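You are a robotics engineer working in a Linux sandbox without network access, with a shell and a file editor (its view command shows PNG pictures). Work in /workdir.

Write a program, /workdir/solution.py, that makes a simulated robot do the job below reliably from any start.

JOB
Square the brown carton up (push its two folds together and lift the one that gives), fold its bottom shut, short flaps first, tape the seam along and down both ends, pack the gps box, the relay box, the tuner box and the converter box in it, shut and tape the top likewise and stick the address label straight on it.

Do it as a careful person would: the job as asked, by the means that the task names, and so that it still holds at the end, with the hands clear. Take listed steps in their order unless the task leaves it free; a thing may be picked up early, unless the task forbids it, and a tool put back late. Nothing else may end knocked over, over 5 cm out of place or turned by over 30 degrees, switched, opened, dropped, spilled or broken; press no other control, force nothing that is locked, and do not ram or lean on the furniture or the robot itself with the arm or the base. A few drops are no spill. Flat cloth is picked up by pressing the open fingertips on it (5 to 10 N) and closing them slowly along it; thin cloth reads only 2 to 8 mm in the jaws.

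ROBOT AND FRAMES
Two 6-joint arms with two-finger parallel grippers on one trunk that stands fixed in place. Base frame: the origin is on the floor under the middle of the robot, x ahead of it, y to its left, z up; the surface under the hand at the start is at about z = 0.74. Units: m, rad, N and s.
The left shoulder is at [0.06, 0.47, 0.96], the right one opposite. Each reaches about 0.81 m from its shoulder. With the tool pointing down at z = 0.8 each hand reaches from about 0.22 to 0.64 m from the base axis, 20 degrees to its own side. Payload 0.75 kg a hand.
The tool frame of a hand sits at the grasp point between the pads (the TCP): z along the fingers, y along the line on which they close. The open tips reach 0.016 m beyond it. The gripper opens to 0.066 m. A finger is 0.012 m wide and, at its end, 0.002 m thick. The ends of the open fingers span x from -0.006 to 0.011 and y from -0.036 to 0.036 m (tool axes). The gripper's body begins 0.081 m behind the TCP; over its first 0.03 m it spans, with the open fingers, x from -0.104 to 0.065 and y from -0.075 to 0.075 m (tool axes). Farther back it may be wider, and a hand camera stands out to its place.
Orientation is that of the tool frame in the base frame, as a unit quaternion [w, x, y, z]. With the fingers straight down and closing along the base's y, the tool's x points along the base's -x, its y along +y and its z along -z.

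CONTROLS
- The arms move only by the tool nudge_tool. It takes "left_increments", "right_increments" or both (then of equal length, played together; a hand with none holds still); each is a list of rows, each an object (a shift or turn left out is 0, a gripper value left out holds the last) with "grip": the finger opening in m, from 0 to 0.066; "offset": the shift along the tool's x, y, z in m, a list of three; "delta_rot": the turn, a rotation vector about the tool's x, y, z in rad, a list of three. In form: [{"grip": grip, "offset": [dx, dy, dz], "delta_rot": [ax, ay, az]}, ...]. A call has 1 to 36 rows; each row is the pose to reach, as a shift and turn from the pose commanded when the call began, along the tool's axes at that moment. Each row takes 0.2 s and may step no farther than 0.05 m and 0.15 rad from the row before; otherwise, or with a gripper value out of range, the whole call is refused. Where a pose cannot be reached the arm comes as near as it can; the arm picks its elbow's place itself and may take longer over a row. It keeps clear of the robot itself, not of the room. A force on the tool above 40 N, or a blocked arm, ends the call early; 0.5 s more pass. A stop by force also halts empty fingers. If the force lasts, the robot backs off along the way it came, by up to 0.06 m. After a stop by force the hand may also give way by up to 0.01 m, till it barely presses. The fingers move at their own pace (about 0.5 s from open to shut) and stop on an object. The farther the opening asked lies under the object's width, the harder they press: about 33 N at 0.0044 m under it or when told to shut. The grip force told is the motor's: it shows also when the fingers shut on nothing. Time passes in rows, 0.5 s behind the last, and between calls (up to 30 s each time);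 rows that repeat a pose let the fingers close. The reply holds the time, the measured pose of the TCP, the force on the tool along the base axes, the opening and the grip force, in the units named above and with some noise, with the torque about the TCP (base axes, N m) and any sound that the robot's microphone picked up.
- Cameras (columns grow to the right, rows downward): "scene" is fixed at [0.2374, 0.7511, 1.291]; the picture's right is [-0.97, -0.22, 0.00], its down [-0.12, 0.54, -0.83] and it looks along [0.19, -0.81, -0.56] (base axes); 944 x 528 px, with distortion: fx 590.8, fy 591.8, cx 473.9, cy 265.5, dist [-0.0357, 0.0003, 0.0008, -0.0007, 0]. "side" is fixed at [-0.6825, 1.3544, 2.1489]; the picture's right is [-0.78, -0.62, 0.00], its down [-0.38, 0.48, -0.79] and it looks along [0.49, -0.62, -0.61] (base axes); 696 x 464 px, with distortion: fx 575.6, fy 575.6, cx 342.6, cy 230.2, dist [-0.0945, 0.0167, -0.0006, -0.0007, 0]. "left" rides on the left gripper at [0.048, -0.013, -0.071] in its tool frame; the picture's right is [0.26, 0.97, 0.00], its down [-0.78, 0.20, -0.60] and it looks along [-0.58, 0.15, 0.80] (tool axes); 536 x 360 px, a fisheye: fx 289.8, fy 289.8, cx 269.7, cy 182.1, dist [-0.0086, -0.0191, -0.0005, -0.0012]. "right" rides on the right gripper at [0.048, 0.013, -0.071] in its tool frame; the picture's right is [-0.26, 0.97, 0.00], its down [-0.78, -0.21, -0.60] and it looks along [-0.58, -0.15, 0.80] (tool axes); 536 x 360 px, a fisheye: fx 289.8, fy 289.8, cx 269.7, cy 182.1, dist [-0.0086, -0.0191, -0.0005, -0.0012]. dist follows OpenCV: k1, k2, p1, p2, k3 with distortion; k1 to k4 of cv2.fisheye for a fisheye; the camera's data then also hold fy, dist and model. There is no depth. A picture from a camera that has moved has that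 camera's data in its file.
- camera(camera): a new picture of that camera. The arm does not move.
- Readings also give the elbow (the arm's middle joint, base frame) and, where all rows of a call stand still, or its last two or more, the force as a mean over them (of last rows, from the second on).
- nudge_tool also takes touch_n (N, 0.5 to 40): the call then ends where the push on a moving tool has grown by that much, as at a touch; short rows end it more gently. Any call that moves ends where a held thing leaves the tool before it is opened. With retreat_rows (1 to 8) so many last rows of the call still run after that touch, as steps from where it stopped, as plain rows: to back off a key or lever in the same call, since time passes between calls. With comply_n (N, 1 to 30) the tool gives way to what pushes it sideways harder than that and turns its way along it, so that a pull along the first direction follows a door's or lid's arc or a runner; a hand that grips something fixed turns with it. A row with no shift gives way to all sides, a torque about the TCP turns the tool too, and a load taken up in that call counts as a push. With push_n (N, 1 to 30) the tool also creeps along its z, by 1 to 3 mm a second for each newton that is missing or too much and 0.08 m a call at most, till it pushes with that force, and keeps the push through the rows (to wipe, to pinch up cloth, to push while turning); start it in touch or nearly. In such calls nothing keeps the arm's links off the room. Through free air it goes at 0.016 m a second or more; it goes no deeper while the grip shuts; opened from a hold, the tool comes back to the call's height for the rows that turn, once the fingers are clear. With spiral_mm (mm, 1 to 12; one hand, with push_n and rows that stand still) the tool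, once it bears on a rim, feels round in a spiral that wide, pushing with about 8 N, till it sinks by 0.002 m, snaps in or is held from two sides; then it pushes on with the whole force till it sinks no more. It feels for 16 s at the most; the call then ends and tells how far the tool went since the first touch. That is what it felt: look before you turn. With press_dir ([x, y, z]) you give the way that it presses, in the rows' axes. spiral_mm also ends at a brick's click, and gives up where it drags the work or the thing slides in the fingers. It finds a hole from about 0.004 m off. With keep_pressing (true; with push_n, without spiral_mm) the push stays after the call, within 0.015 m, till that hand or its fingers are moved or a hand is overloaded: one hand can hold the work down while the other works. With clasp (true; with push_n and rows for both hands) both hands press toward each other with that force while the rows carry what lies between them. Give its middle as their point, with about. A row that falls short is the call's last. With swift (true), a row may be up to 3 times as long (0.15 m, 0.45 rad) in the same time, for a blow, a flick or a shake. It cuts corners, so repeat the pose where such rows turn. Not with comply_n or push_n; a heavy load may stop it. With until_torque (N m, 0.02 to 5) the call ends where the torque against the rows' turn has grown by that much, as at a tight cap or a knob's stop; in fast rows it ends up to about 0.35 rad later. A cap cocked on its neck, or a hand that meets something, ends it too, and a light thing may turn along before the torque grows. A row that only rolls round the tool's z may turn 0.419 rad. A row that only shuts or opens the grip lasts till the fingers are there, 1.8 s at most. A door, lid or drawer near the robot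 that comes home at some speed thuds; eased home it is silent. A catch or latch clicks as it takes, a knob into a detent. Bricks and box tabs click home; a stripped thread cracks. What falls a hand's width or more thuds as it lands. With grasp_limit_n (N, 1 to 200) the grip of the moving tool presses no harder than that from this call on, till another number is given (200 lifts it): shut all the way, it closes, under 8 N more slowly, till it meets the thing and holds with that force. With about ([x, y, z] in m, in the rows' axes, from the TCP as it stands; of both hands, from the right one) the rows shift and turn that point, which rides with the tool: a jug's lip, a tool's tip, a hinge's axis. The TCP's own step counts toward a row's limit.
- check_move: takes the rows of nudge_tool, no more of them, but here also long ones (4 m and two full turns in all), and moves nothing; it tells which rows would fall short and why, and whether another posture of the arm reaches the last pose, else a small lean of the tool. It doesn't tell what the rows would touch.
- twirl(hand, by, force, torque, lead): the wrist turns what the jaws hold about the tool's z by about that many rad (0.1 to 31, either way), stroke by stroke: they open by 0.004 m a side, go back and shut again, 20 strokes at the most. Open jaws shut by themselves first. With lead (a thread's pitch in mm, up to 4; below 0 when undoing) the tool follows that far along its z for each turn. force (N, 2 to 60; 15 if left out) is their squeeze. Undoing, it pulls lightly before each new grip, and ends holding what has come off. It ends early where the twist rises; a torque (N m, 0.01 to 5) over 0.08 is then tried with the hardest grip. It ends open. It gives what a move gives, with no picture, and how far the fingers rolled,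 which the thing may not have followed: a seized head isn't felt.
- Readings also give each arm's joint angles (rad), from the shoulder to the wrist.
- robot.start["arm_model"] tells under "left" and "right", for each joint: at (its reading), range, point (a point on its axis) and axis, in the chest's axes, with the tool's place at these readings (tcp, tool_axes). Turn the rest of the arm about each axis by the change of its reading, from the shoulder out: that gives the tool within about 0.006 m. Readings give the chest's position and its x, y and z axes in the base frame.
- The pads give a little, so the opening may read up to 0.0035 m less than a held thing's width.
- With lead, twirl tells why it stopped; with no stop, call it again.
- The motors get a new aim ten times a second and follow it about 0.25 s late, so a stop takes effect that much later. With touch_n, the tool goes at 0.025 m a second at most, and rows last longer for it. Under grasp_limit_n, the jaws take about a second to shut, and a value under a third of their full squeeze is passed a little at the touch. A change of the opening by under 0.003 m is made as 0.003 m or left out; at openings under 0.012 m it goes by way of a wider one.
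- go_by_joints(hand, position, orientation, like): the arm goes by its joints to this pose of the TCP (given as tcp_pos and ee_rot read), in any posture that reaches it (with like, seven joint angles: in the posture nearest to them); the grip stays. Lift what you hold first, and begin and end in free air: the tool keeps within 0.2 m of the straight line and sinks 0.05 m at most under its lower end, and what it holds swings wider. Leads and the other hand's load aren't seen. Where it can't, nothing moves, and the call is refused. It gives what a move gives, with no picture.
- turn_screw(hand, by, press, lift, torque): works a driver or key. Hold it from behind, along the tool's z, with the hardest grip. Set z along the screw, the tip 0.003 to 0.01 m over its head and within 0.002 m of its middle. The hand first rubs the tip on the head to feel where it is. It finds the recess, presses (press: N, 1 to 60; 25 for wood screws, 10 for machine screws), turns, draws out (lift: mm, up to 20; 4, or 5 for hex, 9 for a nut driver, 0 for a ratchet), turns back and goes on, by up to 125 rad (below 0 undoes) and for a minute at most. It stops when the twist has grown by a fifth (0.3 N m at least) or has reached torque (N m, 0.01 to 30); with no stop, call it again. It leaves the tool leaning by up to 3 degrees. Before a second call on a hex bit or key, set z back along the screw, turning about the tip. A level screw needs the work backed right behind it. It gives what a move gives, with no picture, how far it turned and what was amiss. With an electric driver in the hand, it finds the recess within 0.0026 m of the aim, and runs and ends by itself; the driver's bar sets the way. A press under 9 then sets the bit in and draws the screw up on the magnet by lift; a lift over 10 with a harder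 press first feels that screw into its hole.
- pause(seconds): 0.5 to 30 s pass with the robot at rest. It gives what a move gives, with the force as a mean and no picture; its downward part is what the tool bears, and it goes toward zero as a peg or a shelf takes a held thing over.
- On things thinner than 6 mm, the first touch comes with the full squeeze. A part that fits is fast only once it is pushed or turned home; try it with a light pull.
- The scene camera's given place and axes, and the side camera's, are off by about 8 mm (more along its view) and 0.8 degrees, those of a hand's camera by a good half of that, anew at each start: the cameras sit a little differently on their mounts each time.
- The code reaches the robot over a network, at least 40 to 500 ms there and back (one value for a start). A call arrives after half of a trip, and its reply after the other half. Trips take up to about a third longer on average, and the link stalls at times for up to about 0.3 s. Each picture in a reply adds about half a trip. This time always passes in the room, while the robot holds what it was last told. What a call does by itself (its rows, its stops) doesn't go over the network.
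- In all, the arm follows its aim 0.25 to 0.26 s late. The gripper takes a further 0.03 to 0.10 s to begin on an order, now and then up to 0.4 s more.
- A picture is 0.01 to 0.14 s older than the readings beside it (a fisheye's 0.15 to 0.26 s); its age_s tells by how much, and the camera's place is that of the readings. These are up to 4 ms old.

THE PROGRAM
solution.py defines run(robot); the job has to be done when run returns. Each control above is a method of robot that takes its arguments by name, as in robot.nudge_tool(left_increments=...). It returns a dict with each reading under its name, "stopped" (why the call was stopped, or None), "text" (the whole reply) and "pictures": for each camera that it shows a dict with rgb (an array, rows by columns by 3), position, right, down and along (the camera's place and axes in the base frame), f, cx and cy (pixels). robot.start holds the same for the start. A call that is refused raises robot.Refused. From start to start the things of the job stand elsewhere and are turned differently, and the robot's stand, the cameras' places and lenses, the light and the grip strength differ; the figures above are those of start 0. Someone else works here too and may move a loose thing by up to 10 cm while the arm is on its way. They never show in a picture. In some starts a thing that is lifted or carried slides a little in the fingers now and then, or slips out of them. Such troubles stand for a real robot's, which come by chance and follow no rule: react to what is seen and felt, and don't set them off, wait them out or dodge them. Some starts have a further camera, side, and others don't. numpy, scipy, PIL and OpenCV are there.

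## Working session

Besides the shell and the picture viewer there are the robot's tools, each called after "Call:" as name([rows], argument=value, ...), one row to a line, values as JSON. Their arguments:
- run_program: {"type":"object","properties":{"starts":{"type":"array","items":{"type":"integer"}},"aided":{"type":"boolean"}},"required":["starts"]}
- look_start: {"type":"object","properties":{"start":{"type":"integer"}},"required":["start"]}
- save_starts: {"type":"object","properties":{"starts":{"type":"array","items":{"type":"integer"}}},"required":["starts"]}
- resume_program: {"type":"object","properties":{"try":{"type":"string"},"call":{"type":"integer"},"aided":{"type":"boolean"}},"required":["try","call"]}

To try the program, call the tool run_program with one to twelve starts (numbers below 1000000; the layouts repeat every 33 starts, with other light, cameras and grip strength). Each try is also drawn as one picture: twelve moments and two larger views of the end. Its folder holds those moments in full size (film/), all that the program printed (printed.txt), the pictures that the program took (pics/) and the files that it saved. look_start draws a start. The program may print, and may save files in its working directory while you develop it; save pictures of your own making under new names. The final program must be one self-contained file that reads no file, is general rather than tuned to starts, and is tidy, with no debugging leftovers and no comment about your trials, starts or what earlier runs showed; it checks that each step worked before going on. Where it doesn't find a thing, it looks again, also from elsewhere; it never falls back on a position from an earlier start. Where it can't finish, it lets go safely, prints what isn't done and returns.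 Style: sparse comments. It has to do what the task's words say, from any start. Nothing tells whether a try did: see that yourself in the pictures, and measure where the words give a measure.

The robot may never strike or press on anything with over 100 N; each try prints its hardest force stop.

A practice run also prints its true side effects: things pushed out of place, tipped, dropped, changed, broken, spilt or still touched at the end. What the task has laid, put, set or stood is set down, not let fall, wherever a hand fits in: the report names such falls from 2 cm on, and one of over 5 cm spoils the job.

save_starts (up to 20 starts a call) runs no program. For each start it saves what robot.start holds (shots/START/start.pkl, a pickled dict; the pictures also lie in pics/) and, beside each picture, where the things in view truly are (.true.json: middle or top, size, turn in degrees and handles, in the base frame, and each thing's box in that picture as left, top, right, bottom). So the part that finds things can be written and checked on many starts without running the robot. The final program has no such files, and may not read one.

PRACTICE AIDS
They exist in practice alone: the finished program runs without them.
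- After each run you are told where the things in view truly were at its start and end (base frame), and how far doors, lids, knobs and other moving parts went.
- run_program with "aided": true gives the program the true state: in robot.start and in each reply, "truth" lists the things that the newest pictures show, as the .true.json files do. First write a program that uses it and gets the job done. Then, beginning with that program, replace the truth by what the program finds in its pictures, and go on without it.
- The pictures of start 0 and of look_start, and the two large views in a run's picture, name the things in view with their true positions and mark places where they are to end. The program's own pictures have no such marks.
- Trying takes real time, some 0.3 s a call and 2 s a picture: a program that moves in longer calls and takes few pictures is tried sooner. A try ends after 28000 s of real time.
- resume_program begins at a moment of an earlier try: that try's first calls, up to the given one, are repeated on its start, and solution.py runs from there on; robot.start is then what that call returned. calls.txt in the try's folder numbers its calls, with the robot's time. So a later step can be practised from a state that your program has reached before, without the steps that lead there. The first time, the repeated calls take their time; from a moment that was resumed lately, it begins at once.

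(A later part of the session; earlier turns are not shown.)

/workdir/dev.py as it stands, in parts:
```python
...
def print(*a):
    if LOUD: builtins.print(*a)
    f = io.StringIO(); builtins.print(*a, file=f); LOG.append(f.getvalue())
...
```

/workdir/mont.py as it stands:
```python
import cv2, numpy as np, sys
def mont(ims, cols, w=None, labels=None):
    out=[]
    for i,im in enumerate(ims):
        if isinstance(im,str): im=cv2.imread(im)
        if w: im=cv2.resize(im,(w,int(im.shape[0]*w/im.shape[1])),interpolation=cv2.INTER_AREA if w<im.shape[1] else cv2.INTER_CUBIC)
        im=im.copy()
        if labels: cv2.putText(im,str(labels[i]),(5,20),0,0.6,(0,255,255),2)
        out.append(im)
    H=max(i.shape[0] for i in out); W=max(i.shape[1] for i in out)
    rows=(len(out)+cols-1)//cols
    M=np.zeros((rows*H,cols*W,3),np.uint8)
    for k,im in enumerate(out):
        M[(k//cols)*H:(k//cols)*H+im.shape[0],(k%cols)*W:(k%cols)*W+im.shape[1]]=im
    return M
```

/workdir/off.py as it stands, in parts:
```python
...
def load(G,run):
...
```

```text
truly, parts that move: brown carton back wall turns from 90 (shut) to 0 (open) degrees: 178 at the start, 45 to 178 on the way, 89.5 at the end; brown carton back bottom flap turns from 90 (shut) to 0 (open) degrees: 0 at the start, 0 to 90.7 on the way, 90 at the end; brown carton right bottom flap turns from 90 (shut) to 0 (open) degrees: -0 at the start, -0.4 to 148.6 on the way, 89.7 at the end; brown carton back top flap turns from 90 (shut) to 0 (open) degrees: 0 at the start, -1.5 to 90.6 on the way, 90.4 at the end; brown carton front bottom flap turns from 90 (shut) to 0 (open) degrees: 0 at the start, -1.4 to 90.6 on the way, 90 at the end; brown carton left wall turns from 90 (shut) to 0 (open) degrees: 2 at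 the start, 2 to 135 on the way, 90.5 at the end; brown carton left bottom flap turns from 90 (shut) to 0 (open) degrees: 0 at the start, -1.2 to 148.6 on the way, 89.7 at the end; brown carton front top flap turns from 90 (shut) to 0 (open) degrees: 0 at the start, -1.7 to 90.7 on the way, 90.6 at the end

start 115: the program ran to its end; ended at 1191 s after 617 calls; force stops 0; side effects: none; picture: runs/151_start115/film.png
truly, at the start (base frame, m): brown carton middle [0.479, 0.068, 0.742], turned -99.0 degrees; gps box middle [0.609, 0.386, 0.76], turned 125.0 degrees; brown carton inside top [0.435, 0.075, 0.818], turned -99.0 degrees; relay box middle [0.55, 0.455, 0.757], turned 125.0 degrees; tuner box middle [0.51, 0.312, 0.756], turned 125.0 degrees; converter box middle [0.451, 0.384, 0.762], turned 125.0 degrees; address label middle [0.404, -0.48, 0.815], turned -104.0 degrees; brown carton back bottom flap middle [0.367, -0.066, 0.751], turned to 0.0 degrees (shut 90.0, open 0.0); brown carton right bottom flap middle [0.366, -0.102, 0.744], turned to -0.0 degrees (shut 90.0, open 0.0); brown carton back wall middle [0.455, -0.08, 0.751], turned to 178.0 degrees (shut 90.0, open 0.0); brown carton left bottom flap middle [0.4, 0.116, 0.748], turned to 0.0 degrees (shut 90.0, open 0.0); brown carton front bottom flap middle [0.391, 0.082, 0.742], turned to 0.0 degrees (shut 90.0, open 0.0); black order tray middle [0.527, 0.383, 0.747], turned 125.0 degrees; brown carton left wall middle [0.484, 0.102, 0.748], turned to 2.0 degrees (shut 90.0, open 0.0); brown carton back top flap middle [0.543, -0.094, 0.751], turned to 0.0 degrees (shut 90.0, open 0.0); brown carton left top flap middle [0.568, 0.089, 0.748], turned to 0.0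 degrees (shut 90.0, open 0.0)
truly, at the end (base frame, m): brown carton middle [0.438, 0.005, 0.792], turned -41.0 degrees; gps box middle [0.408, -0.027, 0.759], turned -131.0 degrees; brown carton inside top [0.388, -0.053, 0.748], turned -41.0 degrees; relay box middle [0.365, 0.004, 0.76], turned 139.0 degrees; tuner box middle [0.435, -0.07, 0.759], turned 140.0 degrees; converter box middle [0.411, -0.02, 0.793], turned 139.0 degrees; address label middle [0.406, -0.029, 0.845], turned 48.0 degrees; brown carton left top flap middle [0.332, -0.004, 0.836], turned to 94.3 degrees (shut 90.0, open 0.0); brown carton back top flap middle [0.361, -0.081, 0.843], turned to 90.4 degrees (shut 90.0, open 0.0); brown carton left wall middle [0.303, 0.022, 0.792], turned to 90.4 degrees (shut 90.0, open 0.0); brown carton front top flap middle [0.413, -0.024, 0.843], turned to 90.6 degrees (shut 90.0, open 0.0); brown carton back wall middle [0.336, -0.11, 0.792], turned to 89.6 degrees (shut 90.0, open 0.0); brown carton right top flap middle [0.443, -0.101, 0.835], turned to 95.6 degrees (shut 90.0, open 0.0); brown carton left bottom flap middle [0.332, -0.004, 0.745], turned to 89.7 degrees (shut 90.0, open 0.0); brown carton right wall middle [0.471, -0.127, 0.792], turned to 90.4 degrees (shut 90.0, open 0.0); brown carton back bottom flap middle [0.361, -0.081, 0.742], turned to 90.0 degrees (shut 90.0, open 0.0)
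truly, parts that move: brown carton back bottom flap turns from 90 (shut) to 0 (open) degrees: 0 at the start, -0.7 to 90.7 on the way, 90 at the end; brown carton right bottom flap turns from 90 (shut) to 0 (open) degrees: -0 at the start, -0.3 to 147.7 on the way, 89.7 at the end; brown carton back wall turns from 90 (shut) to 0 (open) degrees: 178 at the start, 45 to 178 on the way, 89.6 at the end; brown carton left bottom flap turns from 90 (shut) to 0 (open) degrees: 0 at the start, 0 to 146.3 on the way, 89.7 at the end; brown carton front bottom flap turns from 90 (shut) to 0 (open) degrees: 0 at the start, 0 to 90.6 on the way, 90 at the end; brown carton left wall turns from 90 (shut) to 0 (open) degrees: 2 at the start, 2 to 135 on the way, 90.4 at the end; brown carton back top flap turns from 90 (shut) to 0 (open) degrees: 0 at the start, -0.4 to 90.8 on the way, 90.4 at the end; brown carton left top flap turns from 90 (shut) to 0 (open) degrees: 0 at the start, -0.1 to 147.9 on the way, 94.3 at the end
Letting go: stopped in row 7 (left hand): the held thing left the tool; the commanded pose is now the measured one
Letting go: stopped in row 5 (left hand): the held thing left the tool; the commanded pose is now the measured one

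start 116: the program ran to its end; ended at 1126 s after 555 calls; force stops 0; side effects: none; picture: runs/151_start116/film.png
truly, at the start (base frame, m): brown carton middle [0.479, 0.036, 0.742], turned -91.0 degrees; gps box middle [0.455, 0.324, 0.76], turned -39.0 degrees; brown carton inside top [0.435, 0.037, 0.818], turned -91.0 degrees; relay box middle [0.53, 0.273, 0.757], turned -39.0 degrees; tuner box middle [0.531, 0.421, 0.756], turned -39.0 degrees; converter box middle [0.607, 0.368, 0.762], turned -39.0 degrees; address label middle [0.448, -0.494, 0.815], turned -85.0 degrees; brown carton back bottom flap middle [0.387, -0.112, 0.751], turned to 0.0 degrees (shut 90.0, open 0.0); brown carton back wall middle [0.476, -0.114, 0.751], turned to 178.0 degrees (shut 90.0, open 0.0); brown carton front bottom flap middle [0.391, 0.038, 0.742], turned to 0.0 degrees (shut 90.0, open 0.0); brown carton left bottom flap middle [0.395, 0.073, 0.748], turned to 0.0 degrees (shut 90.0, open 0.0); brown carton left wall middle [0.48, 0.071, 0.748], turned to 2.0 degrees (shut 90.0, open 0.0); brown carton back top flap middle [0.565, -0.116, 0.751], turned to 0.0 degrees (shut 90.0, open 0.0); black order tray middle [0.533, 0.348, 0.747], turned -39.0 degrees; brown carton front top flap middle [0.568, 0.034, 0.742], turned to 0.0 degrees (shut 90.0, open 0.0); brown carton left top flap middle [0.565, 0.069, 0.748], turned to 0.0 degrees (shut 90.0, open 0.0)
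truly, at the end (base frame, m): brown carton middle [0.444, -0.003, 0.792], turned -43.0 degrees; gps box middle [0.417, -0.033, 0.759], turned 48.0 degrees; brown carton inside top [0.392, -0.06, 0.748], turned -43.0 degrees; relay box middle [0.361, -0.006, 0.76], turned -43.0 degrees; tuner box middle [0.441, -0.078, 0.759], turned -40.0 degrees; converter box middle [0.422, -0.035, 0.793], turned -41.0 degrees; address label middle [0.406, -0.034, 0.845], turned 48.0 degrees; brown carton left top flap middle [0.337, -0.009, 0.837], turned to 93.3 degrees (shut 90.0, open 0.0); brown carton back top flap middle [0.364, -0.086, 0.843], turned to 90.3 degrees (shut 90.0, open 0.0); brown carton left wall middle [0.309, 0.017, 0.792], turned to 90.9 degrees (shut 90.0, open 0.0); brown carton front top flap middle [0.418, -0.031, 0.843], turned to 90.6 degrees (shut 90.0, open 0.0); brown carton back wall middle [0.338, -0.114, 0.792], turned to 89.1 degrees (shut 90.0, open 0.0); brown carton right top flap middle [0.446, -0.109, 0.836], turned to 95.3 degrees (shut 90.0, open 0.0); brown carton left bottom flap middle [0.337, -0.009, 0.745], turned to 89.7 degrees (shut 90.0, open 0.0); brown carton right wall middle [0.473, -0.135, 0.792], turned to 90.9 degrees (shut 90.0, open 0.0); brown carton back bottom flap middle [0.364, -0.086, 0.742], turned to 90.0 degrees (shut 90.0, open 0.0)
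truly, parts that move: brown carton back bottom flap turns from 90 (shut) to 0 (open) degrees: 0 at the start, 0 to 90.4 on the way, 90 at the end; brown carton back wall turns from 90 (shut) to 0 (open) degrees: 178 at the start, 45 to 178 on the way, 89.1 at the end; brown carton front bottom flap turns from 90 (shut) to 0 (open) degrees: 0 at the start, -0.3 to 90.4 on the way, 90 at the end; brown carton left bottom flap turns from 90 (shut) to 0 (open) degrees: 0 at the start, 0 to 149.7 on the way, 89.7 at the end; brown carton left wall turns from 90 (shut) to 0 (open) degrees: 2 at the start, 2 to 135 on the way, 90.9 at the end; brown carton back top flap turns from 90 (shut) to 0 (open) degrees: 0 at the start, -0.5 to 90.6 on the way, 90.3 at the end; brown carton front top flap turns from 90 (shut) to 0 (open) degrees: 0 at the start, -1.2 to 90.7 on the way, 90.6 at the end; brown carton left top flap turns from 90 (shut) to 0 (open) degrees: 0 at the start, -0.7 to 149.1 on the way, 93.3 at the end

start 117: the program ran to its end; ended at 978 s after 510 calls; force stops 0; side effects: none; picture: runs/151_start117/film.png
truly, at the start (base frame, m): brown carton middle [0.408, 0.037, 0.742], turned -90.0 degrees; gps box middle [0.376, 0.394, 0.76], turned -119.0 degrees; brown carton inside top [0.363, 0.037, 0.818], turned -90.0 degrees; relay box middle [0.34, 0.311, 0.757], turned -119.0 degrees; tuner box middle [0.485, 0.338, 0.756], turned -119.0 degrees; converter box middle [0.447, 0.253, 0.762], turned -119.0 degrees; address label middle [0.342, -0.478, 0.815], turned -90.0 degrees; brown carton back bottom flap middle [0.319, -0.113, 0.751], turned to 0.0 degrees (shut 90.0, open 0.0); brown carton back wall middle [0.408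, -0.113, 0.751], turned to 178.0 degrees (shut 90.0, open 0.0); brown carton front bottom flap middle [0.319, 0.037, 0.742], turned to 0.0 degrees (shut 90.0, open 0.0); black order tray middle [0.414, 0.322, 0.747], turned -119.0 degrees; brown carton left bottom flap middle [0.323, 0.072, 0.748], turned to 0.0 degrees (shut 90.0, open 0.0); brown carton left wall middle [0.408, 0.072, 0.748], turned to 2.0 degrees (shut 90.0, open 0.0); brown carton back top flap middle [0.497, -0.113, 0.751], turned to 0.0 degrees (shut 90.0, open 0.0); brown carton front top flap middle [0.497, 0.037, 0.742], turned to 0.0 degrees (shut 90.0, open 0.0); brown carton left top flap middle [0.493, 0.072, 0.748], turned to 0.0 degrees (shut 90.0, open 0.0)
truly, at the end (base frame, m): brown carton middle [0.454, 0.005, 0.792], turned -44.0 degrees; gps box middle [0.427, -0.015, 0.759], turned -133.0 degrees; brown carton inside top [0.401, -0.05, 0.748], turned -44.0 degrees; relay box middle [0.376, 0.015, 0.76], turned -43.0 degrees; tuner box middle [0.448, -0.062, 0.759], turned -42.0 degrees; converter box middle [0.424, -0.027, 0.793], turned -45.0 degrees; address label middle [0.418, -0.026, 0.845], turned 47.0 degrees; brown carton left top flap middle [0.347, 0.002, 0.837], turned to 92.5 degrees (shut 90.0, open 0.0); brown carton back top flap middle [0.372, -0.076, 0.843], turned to 90.3 degrees (shut 90.0, open 0.0); brown carton left wall middle [0.32, 0.029, 0.792], turned to 91.0 degrees (shut 90.0, open 0.0); brown carton front top flap middle [0.428, -0.022, 0.843], turned to 90.5 degrees (shut 90.0, open 0.0); brown carton back wall middle [0.345, -0.103, 0.792], turned to 89.0 degrees (shut 90.0, open 0.0); brown carton right top flap middle [0.453, -0.1, 0.836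], turned to 94.3 degrees (shut 90.0, open 0.0); brown carton left bottom flap middle [0.347, 0.002, 0.745], turned to 89.7 degrees (shut 90.0, open 0.0); brown carton right wall middle [0.48, -0.127, 0.792], turned to 91.0 degrees (shut 90.0, open 0.0); brown carton back bottom flap middle [0.372, -0.076, 0.742], turned to 90.0 degrees (shut 90.0, open 0.0)
truly, parts that move: brown carton back bottom flap turns from 90 (shut) to 0 (open) degrees: 0 at the start, 0 to 90.7 on the way, 90 at the end; brown carton back wall turns from 90 (shut) to 0 (open) degrees: 178 at the start, 45 to 178 on the way, 89 at the end; brown carton front bottom flap turns from 90 (shut) to 0 (open) degrees: 0 at the start, -0.7 to 90.5 on the way, 90 at the end; brown carton left bottom flap turns from 90 (shut) to 0 (open) degrees: 0 at the start, -0.3 to 150.6 on the way, 89.7 at the end; brown carton left wall turns from 90 (shut) to 0 (open) degrees: 2 at the start, 2 to 135 on the way, 91 at the end; brown carton back top flap turns from 90 (shut) to 0 (open) degrees: 0 at the start, 0 to 90.6 on the way, 90.3 at the end; brown carton front top flap turns from 90 (shut) to 0 (open) degrees: 0 at the start, -2.1 to 90.7 on the way, 90.5 at the end; brown carton left top flap turns from 90 (shut) to 0 (open) degrees: 0 at the start, 0 to 148.9 on the way, 92.5 at the end
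Letting go: the fingers missed the tuner box

start 118: the program ran to its end; ended at 956 s after 487 calls; force stops 0; side effects: none; picture: runs/151_start118/film.png
truly, at the start (base frame, m): brown carton middle [0.405, 0.036, 0.742], turned -89.0 degrees; gps box middle [0.515, 0.409, 0.76], turned -178.0 degrees; brown carton inside top [0.361, 0.035, 0.818], turned -89.0 degrees; relay box middle [0.426, 0.398, 0.757], turned -178.0 degrees; tuner box middle [0.522, 0.286, 0.756], turned -178.0 degrees; converter box middle [0.43, 0.276, 0.762], turned -178.0 degrees; address label middle [0.371, -0.496, 0.815], turned -83.0 degrees; brown carton back bottom flap middle [0.32, -0.116, 0.751], turned to 0.0 degrees (shut 90.0, open 0.0); black order tray middle [0.473, 0.339, 0.747], turned -178.0 degrees; brown carton front bottom flap middle [0.317, 0.034, 0.742], turned to 0.0 degrees (shut 90.0, open 0.0); brown carton left bottom flap middle [0.32, 0.069, 0.748], turned to 0.0 degrees (shut 90.0, open 0.0); brown carton back wall middle [0.409, -0.114, 0.751], turned to 178.0 degrees (shut 90.0, open 0.0); brown carton left wall middle [0.404, 0.071, 0.748], turned to 2.0 degrees (shut 90.0, open 0.0); brown carton left top flap middle [0.489, 0.073, 0.748], turned to 0.0 degrees (shut 90.0, open 0.0); brown carton back top flap middle [0.498, -0.111, 0.751], turned to 0.0 degrees (shut 90.0, open 0.0); brown carton front top flap middle [0.494, 0.038, 0.742], turned to 0.0 degrees (shut 90.0, open 0.0)
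truly, at the end (base frame, m): brown carton middle [0.444, 0.009, 0.792], turned -43.0 degrees; gps box middle [0.422, -0.023, 0.759], turned -132.0 degrees; brown carton inside top [0.392, -0.047, 0.748], turned -43.0 degrees; relay box middle [0.368, 0.007, 0.76], turned -42.0 degrees; tuner box middle [0.454, -0.071, 0.759], turned -43.0 degrees; converter box middle [0.418, -0.028, 0.793], turned -43.0 degrees; address label middle [0.407, -0.025, 0.845], turned 48.0 degrees; brown carton left top flap middle [0.339, 0.002, 0.837], turned to 93.8 degrees (shut 90.0, open 0.0); brown carton back top flap middle [0.367, -0.077, 0.843], turned to 90.3 degrees (shut 90.0, open 0.0); brown carton left wall middle [0.31, 0.028, 0.792], turned to 89.0 degrees (shut 90.0, open 0.0); brown carton front top flap middle [0.418, -0.019, 0.843], turned to 90.5 degrees (shut 90.0, open 0.0); brown carton back wall middle [0.341, -0.105, 0.792], turned to 91.0 degrees (shut 90.0, open 0.0); brown carton right top flap middle [0.446, -0.098, 0.837], turned to 92.5 degrees (shut 90.0, open 0.0); brown carton left bottom flap middle [0.339, 0.002, 0.745], turned to 89.7 degrees (shut 90.0, open 0.0); brown carton right wall middle [0.475, -0.124, 0.792], turned to 89.0 degrees (shut 90.0, open 0.0); brown carton back bottom flap middle [0.367, -0.077, 0.742], turned to 90.0 degrees (shut 90.0, open 0.0)
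truly, parts that move: brown carton back bottom flap turns from 90 (shut) to 0 (open) degrees: 0 at the start, 0 to 90.6 on the way, 90 at the end; brown carton front bottom flap turns from 90 (shut) to 0 (open) degrees: 0 at the start, -1.8 to 90.5 on the way, 90 at the end; brown carton left bottom flap turns from 90 (shut) to 0 (open) degrees: 0 at the start, -1.3 to 149 on the way, 89.7 at the end; brown carton back wall turns from 90 (shut) to 0 (open) degrees: 178 at the start, 45 to 178 on the way, 91 at the end; brown carton left wall turns from 90 (shut) to 0 (open) degrees: 2 at the start, 2 to 135 on the way, 89 at the end; brown carton left top flap turns from 90 (shut) to 0 (open) degrees: 0 at the start, -0.1 to 148.6 on the way, 93.8 at the end; brown carton back top flap turns from 90 (shut) to 0 (open) degrees: 0 at the start, -0.1 to 90.5 on the way, 90.3 at the end; brown carton front top flap turns from 90 (shut) to 0 (open) degrees: 0 at the start, -1.1 to 90.6 on the way, 90.5 at the end

start 119: the program ran to its end; ended at 1089 s after 485 calls; force stops 0; side effects: none; picture: runs/151_start119/film.png
truly, at the start (base frame, m): brown carton middle [0.379, 0.019, 0.742], turned -94.0 degrees; gps box middle [0.502, 0.4, 0.76], turned 154.0 degrees; brown carton inside top [0.335, 0.022, 0.818], turned -94.0 degrees; relay box middle [0.418, 0.432, 0.757], turned 154.0 degrees; tuner box middle [0.451, 0.288, 0.756], turned 154.0 degrees; converter box middle [0.365, 0.322, 0.762], turned 154.0 degrees; address label middle [0.328, -0.473, 0.815], turned -96.0 degrees; brown carton front bottom flap middle [0.291, 0.026, 0.742], turned to 0.0 degrees (shut 90.0, open 0.0); brown carton left bottom flap middle [0.297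, 0.06, 0.748], turned to 0.0 degrees (shut 90.0, open 0.0); brown carton back bottom flap middle [0.279, -0.124, 0.751], turned to 0.0 degrees (shut 90.0, open 0.0); brown carton left wall middle [0.382, 0.054, 0.748], turned to 2.0 degrees (shut 90.0, open 0.0); brown carton back wall middle [0.368, -0.131, 0.751], turned to 178.0 degrees (shut 90.0, open 0.0); brown carton left top flap middle [0.467, 0.047, 0.748], turned to 0.0 degrees (shut 90.0, open 0.0); brown carton front top flap middle [0.468, 0.012, 0.742], turned to 0.0 degrees (shut 90.0, open 0.0); black order tray middle [0.432, 0.359, 0.747], turned 154.0 degrees; brown carton back top flap middle [0.456, -0.138, 0.751], turned to 0.0 degrees (shut 90.0, open 0.0)
truly, at the end (base frame, m): brown carton middle [0.454, 0.001, 0.792], turned -47.0 degrees; gps box middle [0.423, -0.033, 0.759], turned -139.0 degrees; brown carton inside top [0.398, -0.051, 0.748], turned -47.0 degrees; relay box middle [0.37, 0.005, 0.76], turned 133.0 degrees; tuner box middle [0.446, -0.083, 0.759], turned 137.0 degrees; converter box middle [0.409, -0.034, 0.793], turned -45.0 degrees; address label middle [0.42, -0.034, 0.845], turned 43.0 degrees; brown carton left top flap middle [0.351, 0.002, 0.839], turned to 90.6 degrees (shut 90.0, open 0.0); brown carton back top flap middle [0.373, -0.081, 0.843], turned to 90.0 degrees (shut 90.0, open 0.0); brown carton left wall middle [0.324, 0.029, 0.792], turned to 87.8 degrees (shut 90.0, open 0.0); brown carton front top flap middle [0.426, -0.025, 0.843], turned to 90.3 degrees (shut 90.0, open 0.0); brown carton back wall middle [0.345, -0.107, 0.792], turned to 92.2 degrees (shut 90.0, open 0.0); brown carton right top flap middle [0.449, -0.108, 0.839], turned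 to 90.7 degrees (shut 90.0, open 0.0); brown carton left bottom flap middle [0.351, 0.002, 0.745], turned to 89.7 degrees (shut 90.0, open 0.0); brown carton right wall middle [0.475, -0.136, 0.792], turned to 87.8 degrees (shut 90.0, open 0.0); brown carton back bottom flap middle [0.373, -0.081, 0.742], turned to 90.0 degrees (shut 90.0, open 0.0)
truly, parts that move: brown carton front bottom flap turns from 90 (shut) to 0 (open) degrees: 0 at the start, 0 to 90.4 on the way, 90 at the end; brown carton left bottom flap turns from 90 (shut) to 0 (open) degrees: 0 at the start, -1.2 to 148.2 on the way, 89.7 at the end; brown carton back bottom flap turns from 90 (shut) to 0 (open) degrees: 0 at the start, -0.7 to 90.4 on the way, 90 at the end; brown carton left wall turns from 90 (shut) to 0 (open) degrees: 2 at the start, 2 to 135 on the way, 87.8 at the end; brown carton back wall turns from 90 (shut) to 0 (open) degrees: 178 at the start, 45 to 178 on the way, 92.2 at the end; brown carton left top flap turns from 90 (shut) to 0 (open) degrees: 0 at the start, -0.7 to 148.5 on the way, 90.6 at the end; brown carton front top flap turns from 90 (shut) to 0 (open) degrees: 0 at the start, -2.4 to 90.4 on the way, 90.3 at the end; brown carton back top flap turns from 90 (shut) to 0 (open) degrees: 0 at the start, 0 to 90.4 on the way, 90 at the end

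start 120: the program ran to its end; ended at 987 s after 491 calls; force stops 0; side effects: none; picture: runs/151_start120/film.png
truly, at the start (base frame, m): brown carton middle [0.411, 0.03, 0.742], turned -74.0 degrees; gps box middle [0.347, 0.33, 0.76], turned -21.0 degrees; brown carton inside top [0.368, 0.018, 0.818], turned -74.0 degrees; relay box middle [0.434, 0.306, 0.757], turned -21.0 degrees; tuner box middle [0.388, 0.446, 0.756], turned -21.0 degrees; converter box middle [0.477, 0.42, 0.762], turned -21.0 degrees; address label middle [0.346, -0.498, 0.815], turned -72.0 degrees; brown carton front bottom flap middle [0.325, 0.006, 0.742], turned to 0.0 degrees (shut 90.0, open 0.0); brown carton left bottom flap middle [0.319, 0.04, 0.748], turned to 0.0 degrees (shut 90.0, open 0.0); brown carton back bottom flap middle [0.367, -0.138, 0.751], turned to 0.0 degrees (shut 90.0, open 0.0); brown carton left wall middle [0.401, 0.064, 0.748], turned to 2.0 degrees (shut 90.0, open 0.0); brown carton back wall middle [0.452, -0.114, 0.751], turned to 178.0 degrees (shut 90.0, open 0.0); brown carton front top flap middle [0.496, 0.055, 0.742], turned to 0.0 degrees (shut 90.0, open 0.0); brown carton left top flap middle [0.482, 0.088, 0.748], turned to 0.0 degrees (shut 90.0, open 0.0); brown carton back top flap middle [0.538, -0.089, 0.751], turned to 0.0 degrees (shut 90.0, open 0.0); black order tray middle [0.413, 0.378, 0.747], turned -21.0 degrees
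truly, at the end (base frame, m): brown carton middle [0.449, -0.002, 0.792], turned -46.0 degrees; gps box middle [0.416, -0.027, 0.759], turned 45.0 degrees; brown carton inside top [0.394, -0.056, 0.748], turned -46.0 degrees; relay box middle [0.369, 0.005, 0.76], turned 136.0 degrees; tuner box middle [0.448, -0.083, 0.759], turned -43.0 degrees; converter box middle [0.416, -0.029, 0.793], turned -45.0 degrees; address label middle [0.416, -0.036, 0.845], turned 44.0 degrees; brown carton left top flap middle [0.344, -0.004, 0.837], turned to 93.2 degrees (shut 90.0, open 0.0); brown carton back top flap middle [0.369, -0.085, 0.843], turned to 90.2 degrees (shut 90.0, open 0.0); brown carton left wall middle [0.317, 0.023, 0.792], turned to 88.8 degrees (shut 90.0, open 0.0); brown carton front top flap middle [0.422, -0.029, 0.843], turned to 90.5 degrees (shut 90.0, open 0.0); brown carton back wall middle [0.341, -0.112, 0.792], turned to 91.2 degrees (shut 90.0, open 0.0); brown carton right top flap middle [0.446, -0.11, 0.838], turned to 91.9 degrees (shut 90.0, open 0.0); brown carton left bottom flap middle [0.344, -0.004, 0.745], turned to 89.7 degrees (shut 90.0, open 0.0); brown carton right wall middle [0.473, -0.137, 0.792], turned to 88.8 degrees (shut 90.0, open 0.0); brown carton back bottom flap middle [0.369, -0.085, 0.742], turned to 90.0 degrees (shut 90.0, open 0.0)
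truly, parts that move: brown carton front bottom flap turns from 90 (shut) to 0 (open) degrees: 0 at the start, -0.4 to 90.5 on the way, 90 at the end; brown carton left bottom flap turns from 90 (shut) to 0 (open) degrees: 0 at the start, -0.5 to 148.9 on the way, 89.7 at the end; brown carton back bottom flap turns from 90 (shut) to 0 (open) degrees: 0 at the start, 0 to 90.4 on the way, 90 at the end; brown carton left wall turns from 90 (shut) to 0 (open) degrees: 2 at the start, 2 to 135 on the way, 88.8 at the end; brown carton back wall turns from 90 (shut) to 0 (open) degrees: 178 at the start, 45 to 178 on the way, 91.2 at the end; brown carton front top flap turns from 90 (shut) to 0 (open) degrees: 0 at the start, -1.6 to 90.6 on the way, 90.5 at the end; brown carton left top flap turns from 90 (shut) to 0 (open) degrees: 0 at the start, 0 to 149 on the way, 93.2 at the end; brown carton back top flap turns from 90 (shut) to 0 (open) degrees: 0 at the start, -0.2 to 90.5 on the way, 90.2 at the end

start 121: the program ran to its end; ended at 979 s after 490 calls; force stops 0; side effects: none; picture: runs/151_start121/film.png
truly, at the start (base frame, m): brown carton middle [0.362, 0.055, 0.742], turned -78.0 degrees; gps box middle [0.452, 0.472, 0.76], turned -164.0 degrees; brown carton inside top [0.318, 0.045, 0.818], turned -78.0 degrees; relay box middle [0.368, 0.439, 0.757], turned -164.0 degrees; tuner box middle [0.49, 0.355, 0.756], turned -164.0 degrees; converter box middle [0.403, 0.322, 0.762], turned -164.0 degrees; address label middle [0.338, -0.482, 0.815], turned -121.0 degrees; brown carton back wall middle [0.393, -0.092, 0.751], turned to 178.0 degrees (shut 90.0, open 0.0); brown carton back bottom flap middle [0.306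, -0.11, 0.751], turned to 0.0 degrees (shut 90.0, open 0.0); black order tray middle [0.429, 0.394, 0.747], turned -164.0 degrees; brown carton front bottom flap middle [0.275, 0.036, 0.742], turned to 0.0 degrees (shut 90.0, open 0.0); brown carton back top flap middle [0.48, -0.073, 0.751], turned to 0.0 degrees (shut 90.0, open 0.0); brown carton left wall middle [0.355, 0.089, 0.748], turned to 2.0 degrees (shut 90.0, open 0.0); brown carton left bottom flap middle [0.272, 0.071, 0.748], turned to 0.0 degrees (shut 90.0, open 0.0); brown carton front top flap middle [0.449, 0.073, 0.742], turned to 0.0 degrees (shut 90.0, open 0.0); brown carton left top flap middle [0.438, 0.107, 0.748], turned to 0.0 degrees (shut 90.0, open 0.0)
truly, at the end (base frame, m): brown carton middle [0.436, 0.009, 0.792], turned -41.0 degrees; gps box middle [0.412, -0.014, 0.759], turned -130.0 degrees; brown carton inside top [0.386, -0.049, 0.748], turned -41.0 degrees; relay box middle [0.362, 0.011, 0.76], turned -42.0 degrees; tuner box middle [0.438, -0.06, 0.759], turned -40.0 degrees; converter box middle [0.402, -0.018, 0.793], turned -40.0 degrees; address label middle [0.408, -0.025, 0.845], turned 49.0 degrees; brown carton left top flap middle [0.328, 0.0, 0.838], turned to 91.9 degrees (shut 90.0, open 0.0); brown carton back top flap middle [0.358, -0.076, 0.843], turned to 90.2 degrees (shut 90.0, open 0.0); brown carton left wall middle [0.3, 0.026, 0.792], turned to 91.2 degrees (shut 90.0, open 0.0); brown carton front top flap middle [0.411, -0.019, 0.843], turned to 90.5 degrees (shut 90.0, open 0.0); brown carton back wall middle [0.333, -0.104, 0.792], turned to 88.8 degrees (shut 90.0, open 0.0); brown carton right top flap middle [0.441, -0.095, 0.837],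 turned to 93.7 degrees (shut 90.0, open 0.0); brown carton left bottom flap middle [0.328, 0.0, 0.745], turned to 89.7 degrees (shut 90.0, open 0.0); brown carton right wall middle [0.469, -0.121, 0.792], turned to 91.2 degrees (shut 90.0, open 0.0); brown carton back bottom flap middle [0.358, -0.076, 0.742], turned to 90.0 degrees (shut 90.0, open 0.0)
truly, parts that move: brown carton back wall turns from 90 (shut) to 0 (open) degrees: 178 at the start, 45 to 178 on the way, 88.8 at the end; brown carton back bottom flap turns from 90 (shut) to 0 (open) degrees: 0 at the start, -0.1 to 90.6 on the way, 90 at the end; brown carton front bottom flap turns from 90 (shut) to 0 (open) degrees: 0 at the start, 0 to 90.4 on the way, 90 at the end; brown carton back top flap turns from 90 (shut) to 0 (open) degrees: 0 at the start, -0.1 to 90.5 on the way, 90.2 at the end; brown carton left wall turns from 90 (shut) to 0 (open) degrees: 2 at the start, 2 to 135 on the way, 91.2 at the end; brown carton left bottom flap turns from 90 (shut) to 0 (open) degrees: 0 at the start, 0 to 149.6 on the way, 89.7 at the end; brown carton front top flap turns from 90 (shut) to 0 (open) degrees: 0 at the start, -1.5 to 90.6 on the way, 90.5 at the end; brown carton left top flap turns from 90 (shut) to 0 (open) degrees: 0 at the start, 0 to 148 on the way, 91.9 at the end

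start 122: the program ran to its end; ended at 959 s after 492 calls; force stops 0; side effects: none; picture: runs/151_start122/film.png
truly, at the start (base frame, m): brown carton middle [0.362, 0.028, 0.742], turned -66.0 degrees; gps box middle [0.418, 0.431, 0.76], turned -136.0 degrees; brown carton inside top [0.321, 0.01, 0.818], turned -66.0 degrees; relay box middle [0.36, 0.363, 0.757], turned -136.0 degrees; tuner box middle [0.506, 0.345, 0.756], turned -136.0 degrees; converter box middle [0.445, 0.275, 0.762], turned -136.0 degrees; address label middle [0.327, -0.485, 0.815], turned -113.0 degrees; brown carton left bottom flap middle [0.27, 0.026, 0.748], turned to 0.0 degrees (shut 90.0, open 0.0); brown carton front bottom flap middle [0.281, -0.008, 0.742], turned to 0.0 degrees (shut 90.0, open 0.0); brown carton left wall middle [0.348, 0.06, 0.748], turned to 2.0 degrees (shut 90.0, open 0.0); brown carton back bottom flap middle [0.342, -0.145, 0.751], turned to 0.0 degrees (shut 90.0, open 0.0); brown carton back wall middle [0.423, -0.109, 0.751], turned to 178.0 degrees (shut 90.0, open 0.0); brown carton left top flap middle [0.426, 0.094, 0.748], turned to 0.0 degrees (shut 90.0, open 0.0); brown carton front top flap middle [0.443, 0.064, 0.742], turned to 0.0 degrees (shut 90.0, open 0.0); brown carton back top flap middle [0.504, -0.073, 0.751], turned to 0.0 degrees (shut 90.0, open 0.0); black order tray middle [0.434, 0.351, 0.747], turned -136.0 degrees
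truly, at the end (base frame, m): brown carton middle [0.443, 0.011, 0.792], turned -43.0 degrees; gps box middle [0.418, -0.02, 0.759], turned -134.0 degrees; brown carton inside top [0.391, -0.045, 0.748], turned -43.0 degrees; relay box middle [0.361, 0.007, 0.76], turned -43.0 degrees; tuner box middle [0.445, -0.064, 0.759], turned -42.0 degrees; converter box middle [0.417, -0.02, 0.793], turned -44.0 degrees; address label middle [0.407, -0.024, 0.845], turned 48.0 degrees; brown carton left top flap middle [0.337, 0.006, 0.835], turned to 96.2 degrees (shut 90.0, open 0.0); brown carton back top flap middle [0.364, -0.073, 0.843], turned to 90.6 degrees (shut 90.0, open 0.0); brown carton left wall middle [0.309, 0.032, 0.792], turned to 89.9 degrees (shut 90.0, open 0.0); brown carton front top flap middle [0.417, -0.017, 0.843], turned to 90.7 degrees (shut 90.0, open 0.0); brown carton back wall middle [0.338, -0.101, 0.792], turned to 90.1 degrees (shut 90.0, open 0.0); brown carton right top flap middle [0.444, -0.096, 0.835], turned to 96.2 degrees (shut 90.0, open 0.0); brown carton left bottom flap middle [0.337, 0.005, 0.745], turned to 89.7 degrees (shut 90.0, open 0.0); brown carton right wall middle [0.472, -0.122, 0.792], turned to 89.9 degrees (shut 90.0, open 0.0); brown carton back bottom flap middle [0.364, -0.073, 0.742], turned to 90.0 degrees (shut 90.0, open 0.0)
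truly, parts that move: brown carton left bottom flap turns from 90 (shut) to 0 (open) degrees: 0 at the start, 0 to 150.7 on the way, 89.7 at the end; brown carton front bottom flap turns from 90 (shut) to 0 (open) degrees: 0 at the start, -0.1 to 91.1 on the way, 90 at the end; brown carton left wall turns from 90 (shut) to 0 (open) degrees: 2 at the start, 2 to 135 on the way, 89.9 at the end; brown carton back bottom flap turns from 90 (shut) to 0 (open) degrees: 0 at the start, -0.4 to 91.1 on the way, 90 at the end; brown carton back wall turns from 90 (shut) to 0 (open) degrees: 178 at the start, 45 to 178 on the way, 90.1 at the end; brown carton left top flap turns from 90 (shut) to 0 (open) degrees: 0 at the start, -0.1 to 148.6 on the way, 96.2 at the end; brown carton front top flap turns from 90 (shut) to 0 (open) degrees: 0 at the start, -1.2 to 91 on the way, 90.7 at the end; brown carton back top flap turns from 90 (shut) to 0 (open) degrees: 0 at the start, -0.7 to 91 on the way, 90.6 at the end

start 123: the program ran to its end; ended at 1109 s after 480 calls; force stops 0; side effects: none; picture: runs/151_start123/film.png
truly, at the start (base frame, m): brown carton middle [0.49, 0.032, 0.742], turned -100.0 degrees; gps box middle [0.468, 0.458, 0.76], turned -107.0 degrees; brown carton inside top [0.446, 0.039, 0.818], turned -100.0 degrees; relay box middle [0.449, 0.37, 0.757], turned -107.0 degrees; tuner box middle [0.586, 0.425, 0.756], turned -107.0 degrees; converter box middle [0.566, 0.334, 0.762], turned -107.0 degrees; address label middle [0.401, -0.503, 0.815], turned -95.0 degrees; brown carton back bottom flap middle [0.377, -0.101, 0.751], turned to 0.0 degrees (shut 90.0, open 0.0); brown carton right bottom flap middle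 [0.375, -0.136, 0.744], turned to -0.0 degrees (shut 90.0, open 0.0); brown carton back wall middle [0.465, -0.116, 0.751], turned to 178.0 degrees (shut 90.0, open 0.0); brown carton front bottom flap middle [0.403, 0.047, 0.742], turned to 0.0 degrees (shut 90.0, open 0.0); brown carton left bottom flap middle [0.412, 0.081, 0.748], turned to 0.0 degrees (shut 90.0, open 0.0); brown carton back top flap middle [0.552, -0.131, 0.751], turned to 0.0 degrees (shut 90.0, open 0.0); brown carton left wall middle [0.496, 0.066, 0.748], turned to 2.0 degrees (shut 90.0, open 0.0); brown carton front top flap middle [0.578, 0.016, 0.742], turned to 0.0 degrees (shut 90.0, open 0.0); brown carton left top flap middle [0.58, 0.052, 0.748], turned to 0.0 degrees (shut 90.0, open 0.0)
truly, at the end (base frame, m): brown carton middle [0.449, 0.0, 0.792], turned -44.0 degrees; gps box middle [0.423, -0.032, 0.759], turned -131.0 degrees; brown carton inside top [0.397, -0.056, 0.748], turned -44.0 degrees; relay box middle [0.37, -0.001, 0.76], turned -43.0 degrees; tuner box middle [0.45, -0.071, 0.759], turned -41.0 degrees; converter box middle [0.421, -0.035, 0.793], turned -43.0 degrees; address label middle [0.418, -0.032, 0.845], turned 46.0 degrees; brown carton left top flap middle [0.343, -0.005, 0.835], turned to 95.6 degrees (shut 90.0, open 0.0); brown carton back top flap middle [0.37, -0.084, 0.843], turned to 90.5 degrees (shut 90.0, open 0.0); brown carton left wall middle [0.315, 0.021, 0.792], turned to 89.9 degrees (shut 90.0, open 0.0); brown carton front top flap middle [0.423, -0.028, 0.843], turned to 90.7 degrees (shut 90.0, open 0.0); brown carton back wall middle [0.344, -0.111, 0.792], turned to 90.1 degrees (shut 90.0, open 0.0); brown carton right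 top flap middle [0.45, -0.106, 0.835], turned to 95.6 degrees (shut 90.0, open 0.0); brown carton left bottom flap middle [0.343, -0.005, 0.745], turned to 89.7 degrees (shut 90.0, open 0.0); brown carton right wall middle [0.478, -0.133, 0.792], turned to 89.9 degrees (shut 90.0, open 0.0); brown carton back bottom flap middle [0.37, -0.084, 0.742], turned to 90.0 degrees (shut 90.0, open 0.0)
truly, parts that move: brown carton back bottom flap turns from 90 (shut) to 0 (open) degrees: 0 at the start, 0 to 90.8 on the way, 90 at the end; brown carton right bottom flap turns from 90 (shut) to 0 (open) degrees: -0 at the start, -0.2 to 148.1 on the way, 89.7 at the end; brown carton back wall turns from 90 (shut) to 0 (open) degrees: 178 at the start, 45 to 178 on the way, 90.1 at the end; brown carton front bottom flap turns from 90 (shut) to 0 (open) degrees: 0 at the start, -2.1 to 90.8 on the way, 90 at the end; brown carton left bottom flap turns from 90 (shut) to 0 (open) degrees: 0 at the start, -0.2 to 148.4 on the way, 89.7 at the end; brown carton back top flap turns from 90 (shut) to 0 (open) degrees: 0 at the start, -0.8 to 90.9 on the way, 90.5 at the end; brown carton left wall turns from 90 (shut) to 0 (open) degrees: 2 at the start, 2 to 135 on the way, 89.9 at the end; brown carton front top flap turns from 90 (shut) to 0 (open) degrees: 0 at the start, -1.4 to 90.9 on the way, 90.7 at the end
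```

```bash
cd /workdir; cp solution.py solution_151.py; cat > tapes.py <<'E'
import glob,cv2,json,sys,numpy as np
from mont import mont
run=sys.argv[1]; ref=np.array(json.load(open('runs/150_start100/pics/504_right.json'))['along'])
ims=[];lab=[]
for d in sorted(glob.glob('runs/%s_*'%run)):
    fs=sorted(glob.glob(d+'/pics/*.png')); hits=[]
    for a,b in zip(fs,fs[1:]):
        if 'left' in a and 'right' in b and int(b.split('/')[-1][:3])==int(a.split('/')[-1][:3])+1 and int(b.split('/')[-1][:3])>100:
            if np.array(json.load(open(b[:-3]+'json'))['along'])@ref>0.975: hits.append((a,b))
    print(d,[h[0].split('/')[-1][:3] for h in hits])
    z=lambda h: json.load(open(h[1][:-3]+'json'))['position'][2]
    top=hits[-1]; bot=[h for h in hits if z(h)>z(top)+0.03][-1]
    for t,h in (('bottom',bot),('top',top)):
        for f in h: ims.append(cv2.imread(f)[0:250,130:400]); lab.append(d[-3:]+' '+t)
for k in range(0,len(ims),24): cv2.imwrite('/tmp/tape%d.png'%(k//24),mont(ims[k:k+24],8,240,lab[k:k+24]))
E
python3 tapes.py 151
```

```text
runs/151_start112 ['239', '506']
runs/151_start113 ['236', '496']
runs/151_start114 ['232', '489']
runs/151_start115 ['234', '316', '624']
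runs/151_start116 ['234', '311', '563']
runs/151_start117 ['231', '514']
runs/151_start118 ['233', '493']
runs/151_start119 ['237', '495']
runs/151_start120 ['235', '495']
runs/151_start121 ['234', '494']
runs/151_start122 ['232', '497']
runs/151_start123 ['229', '488']
```

View /tmp/tape0.png

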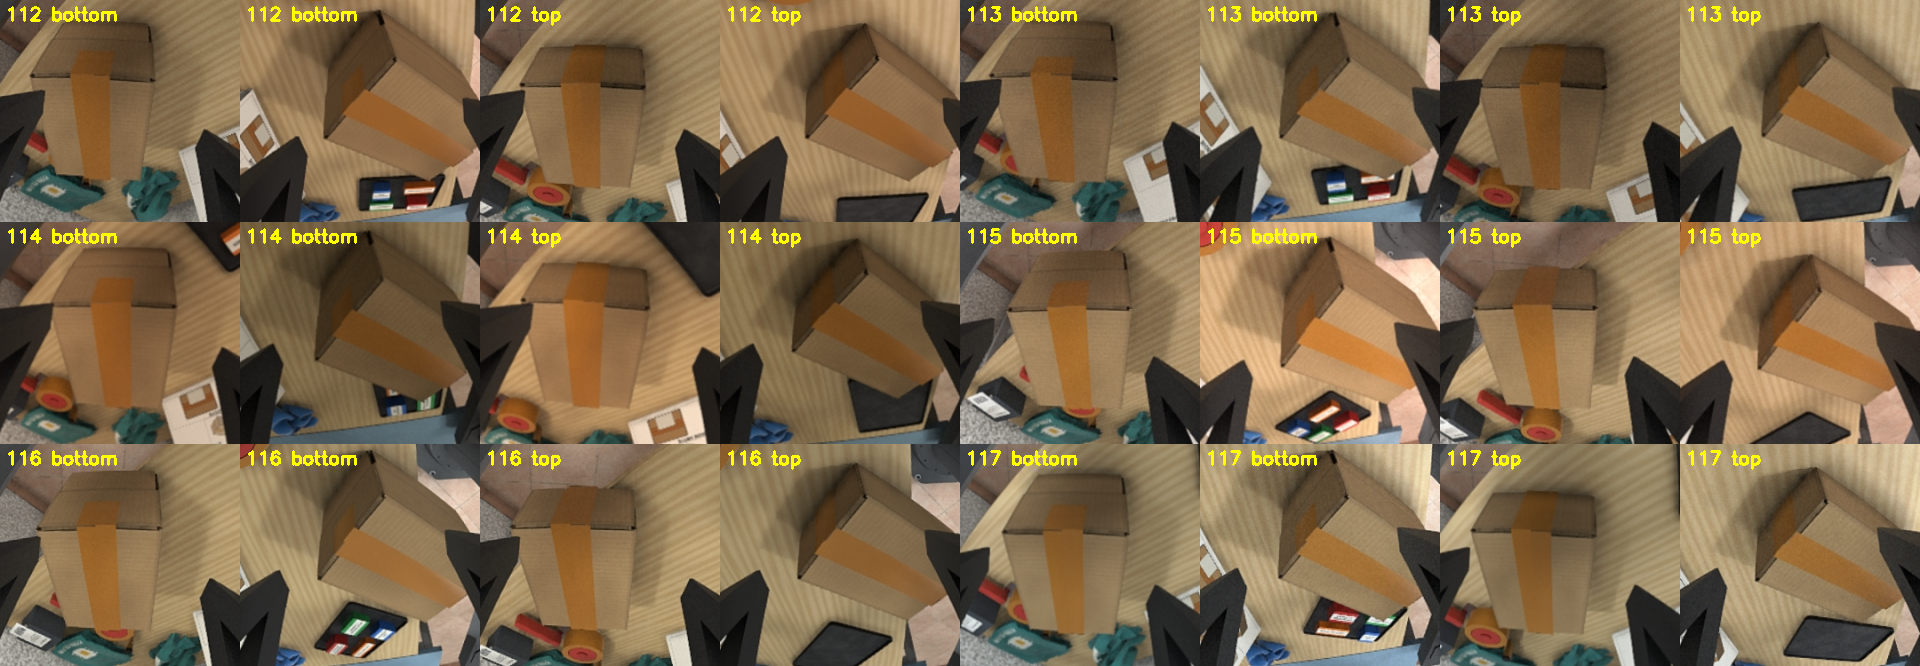

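View /tmp/tape1.png

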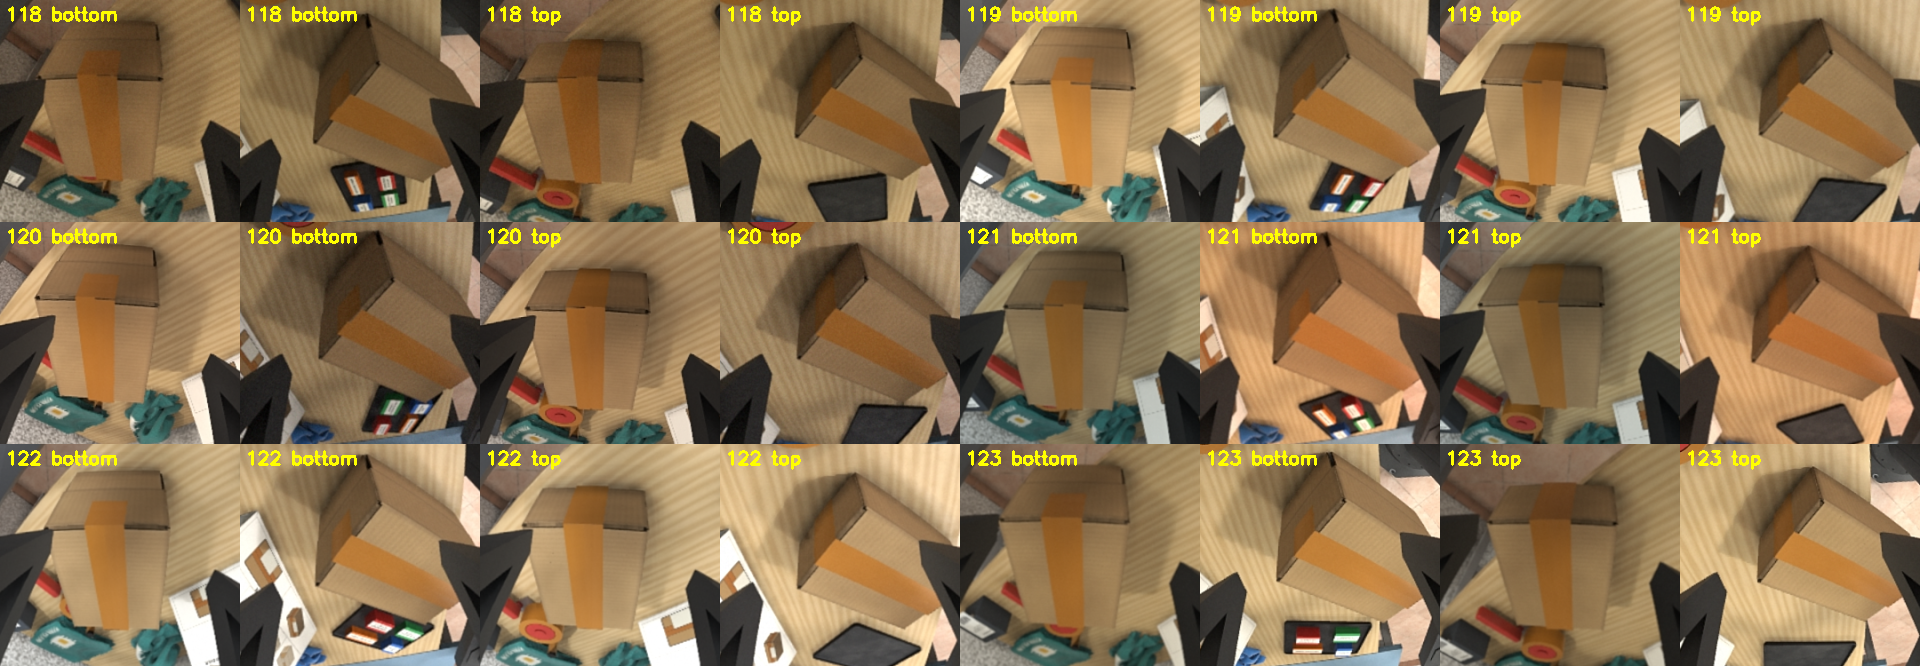

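```bash
cd /workdir; python3 - <<'E'
import glob,cv2
from mont import mont
fs=[]
for s in (115,116):
    a=sorted(glob.glob('runs/151_start%d/pics/*.png'%s)); k=[i for i,f in enumerate(a) if '234_' in f][0]
    fs+=a[k-7:k-3]+a[k:k+2]
cv2.imwrite('/tmp/m1.png',mont(fs,6,320,[f.split('/')[1][-3:]+' '+f.split('/')[-1][:-4] for f in fs]))
a=[f for f in sorted(glob.glob('runs/151_start115/pics/*.png')) if 365<int(f.split('/')[-1][:3])<530 and 'left' in f]
cv2.imwrite('/tmp/m2.png',mont(a,6,300,[f.split('/')[-1][:-4] for f in a]))
print(len(a))
E
```

```text
20
```

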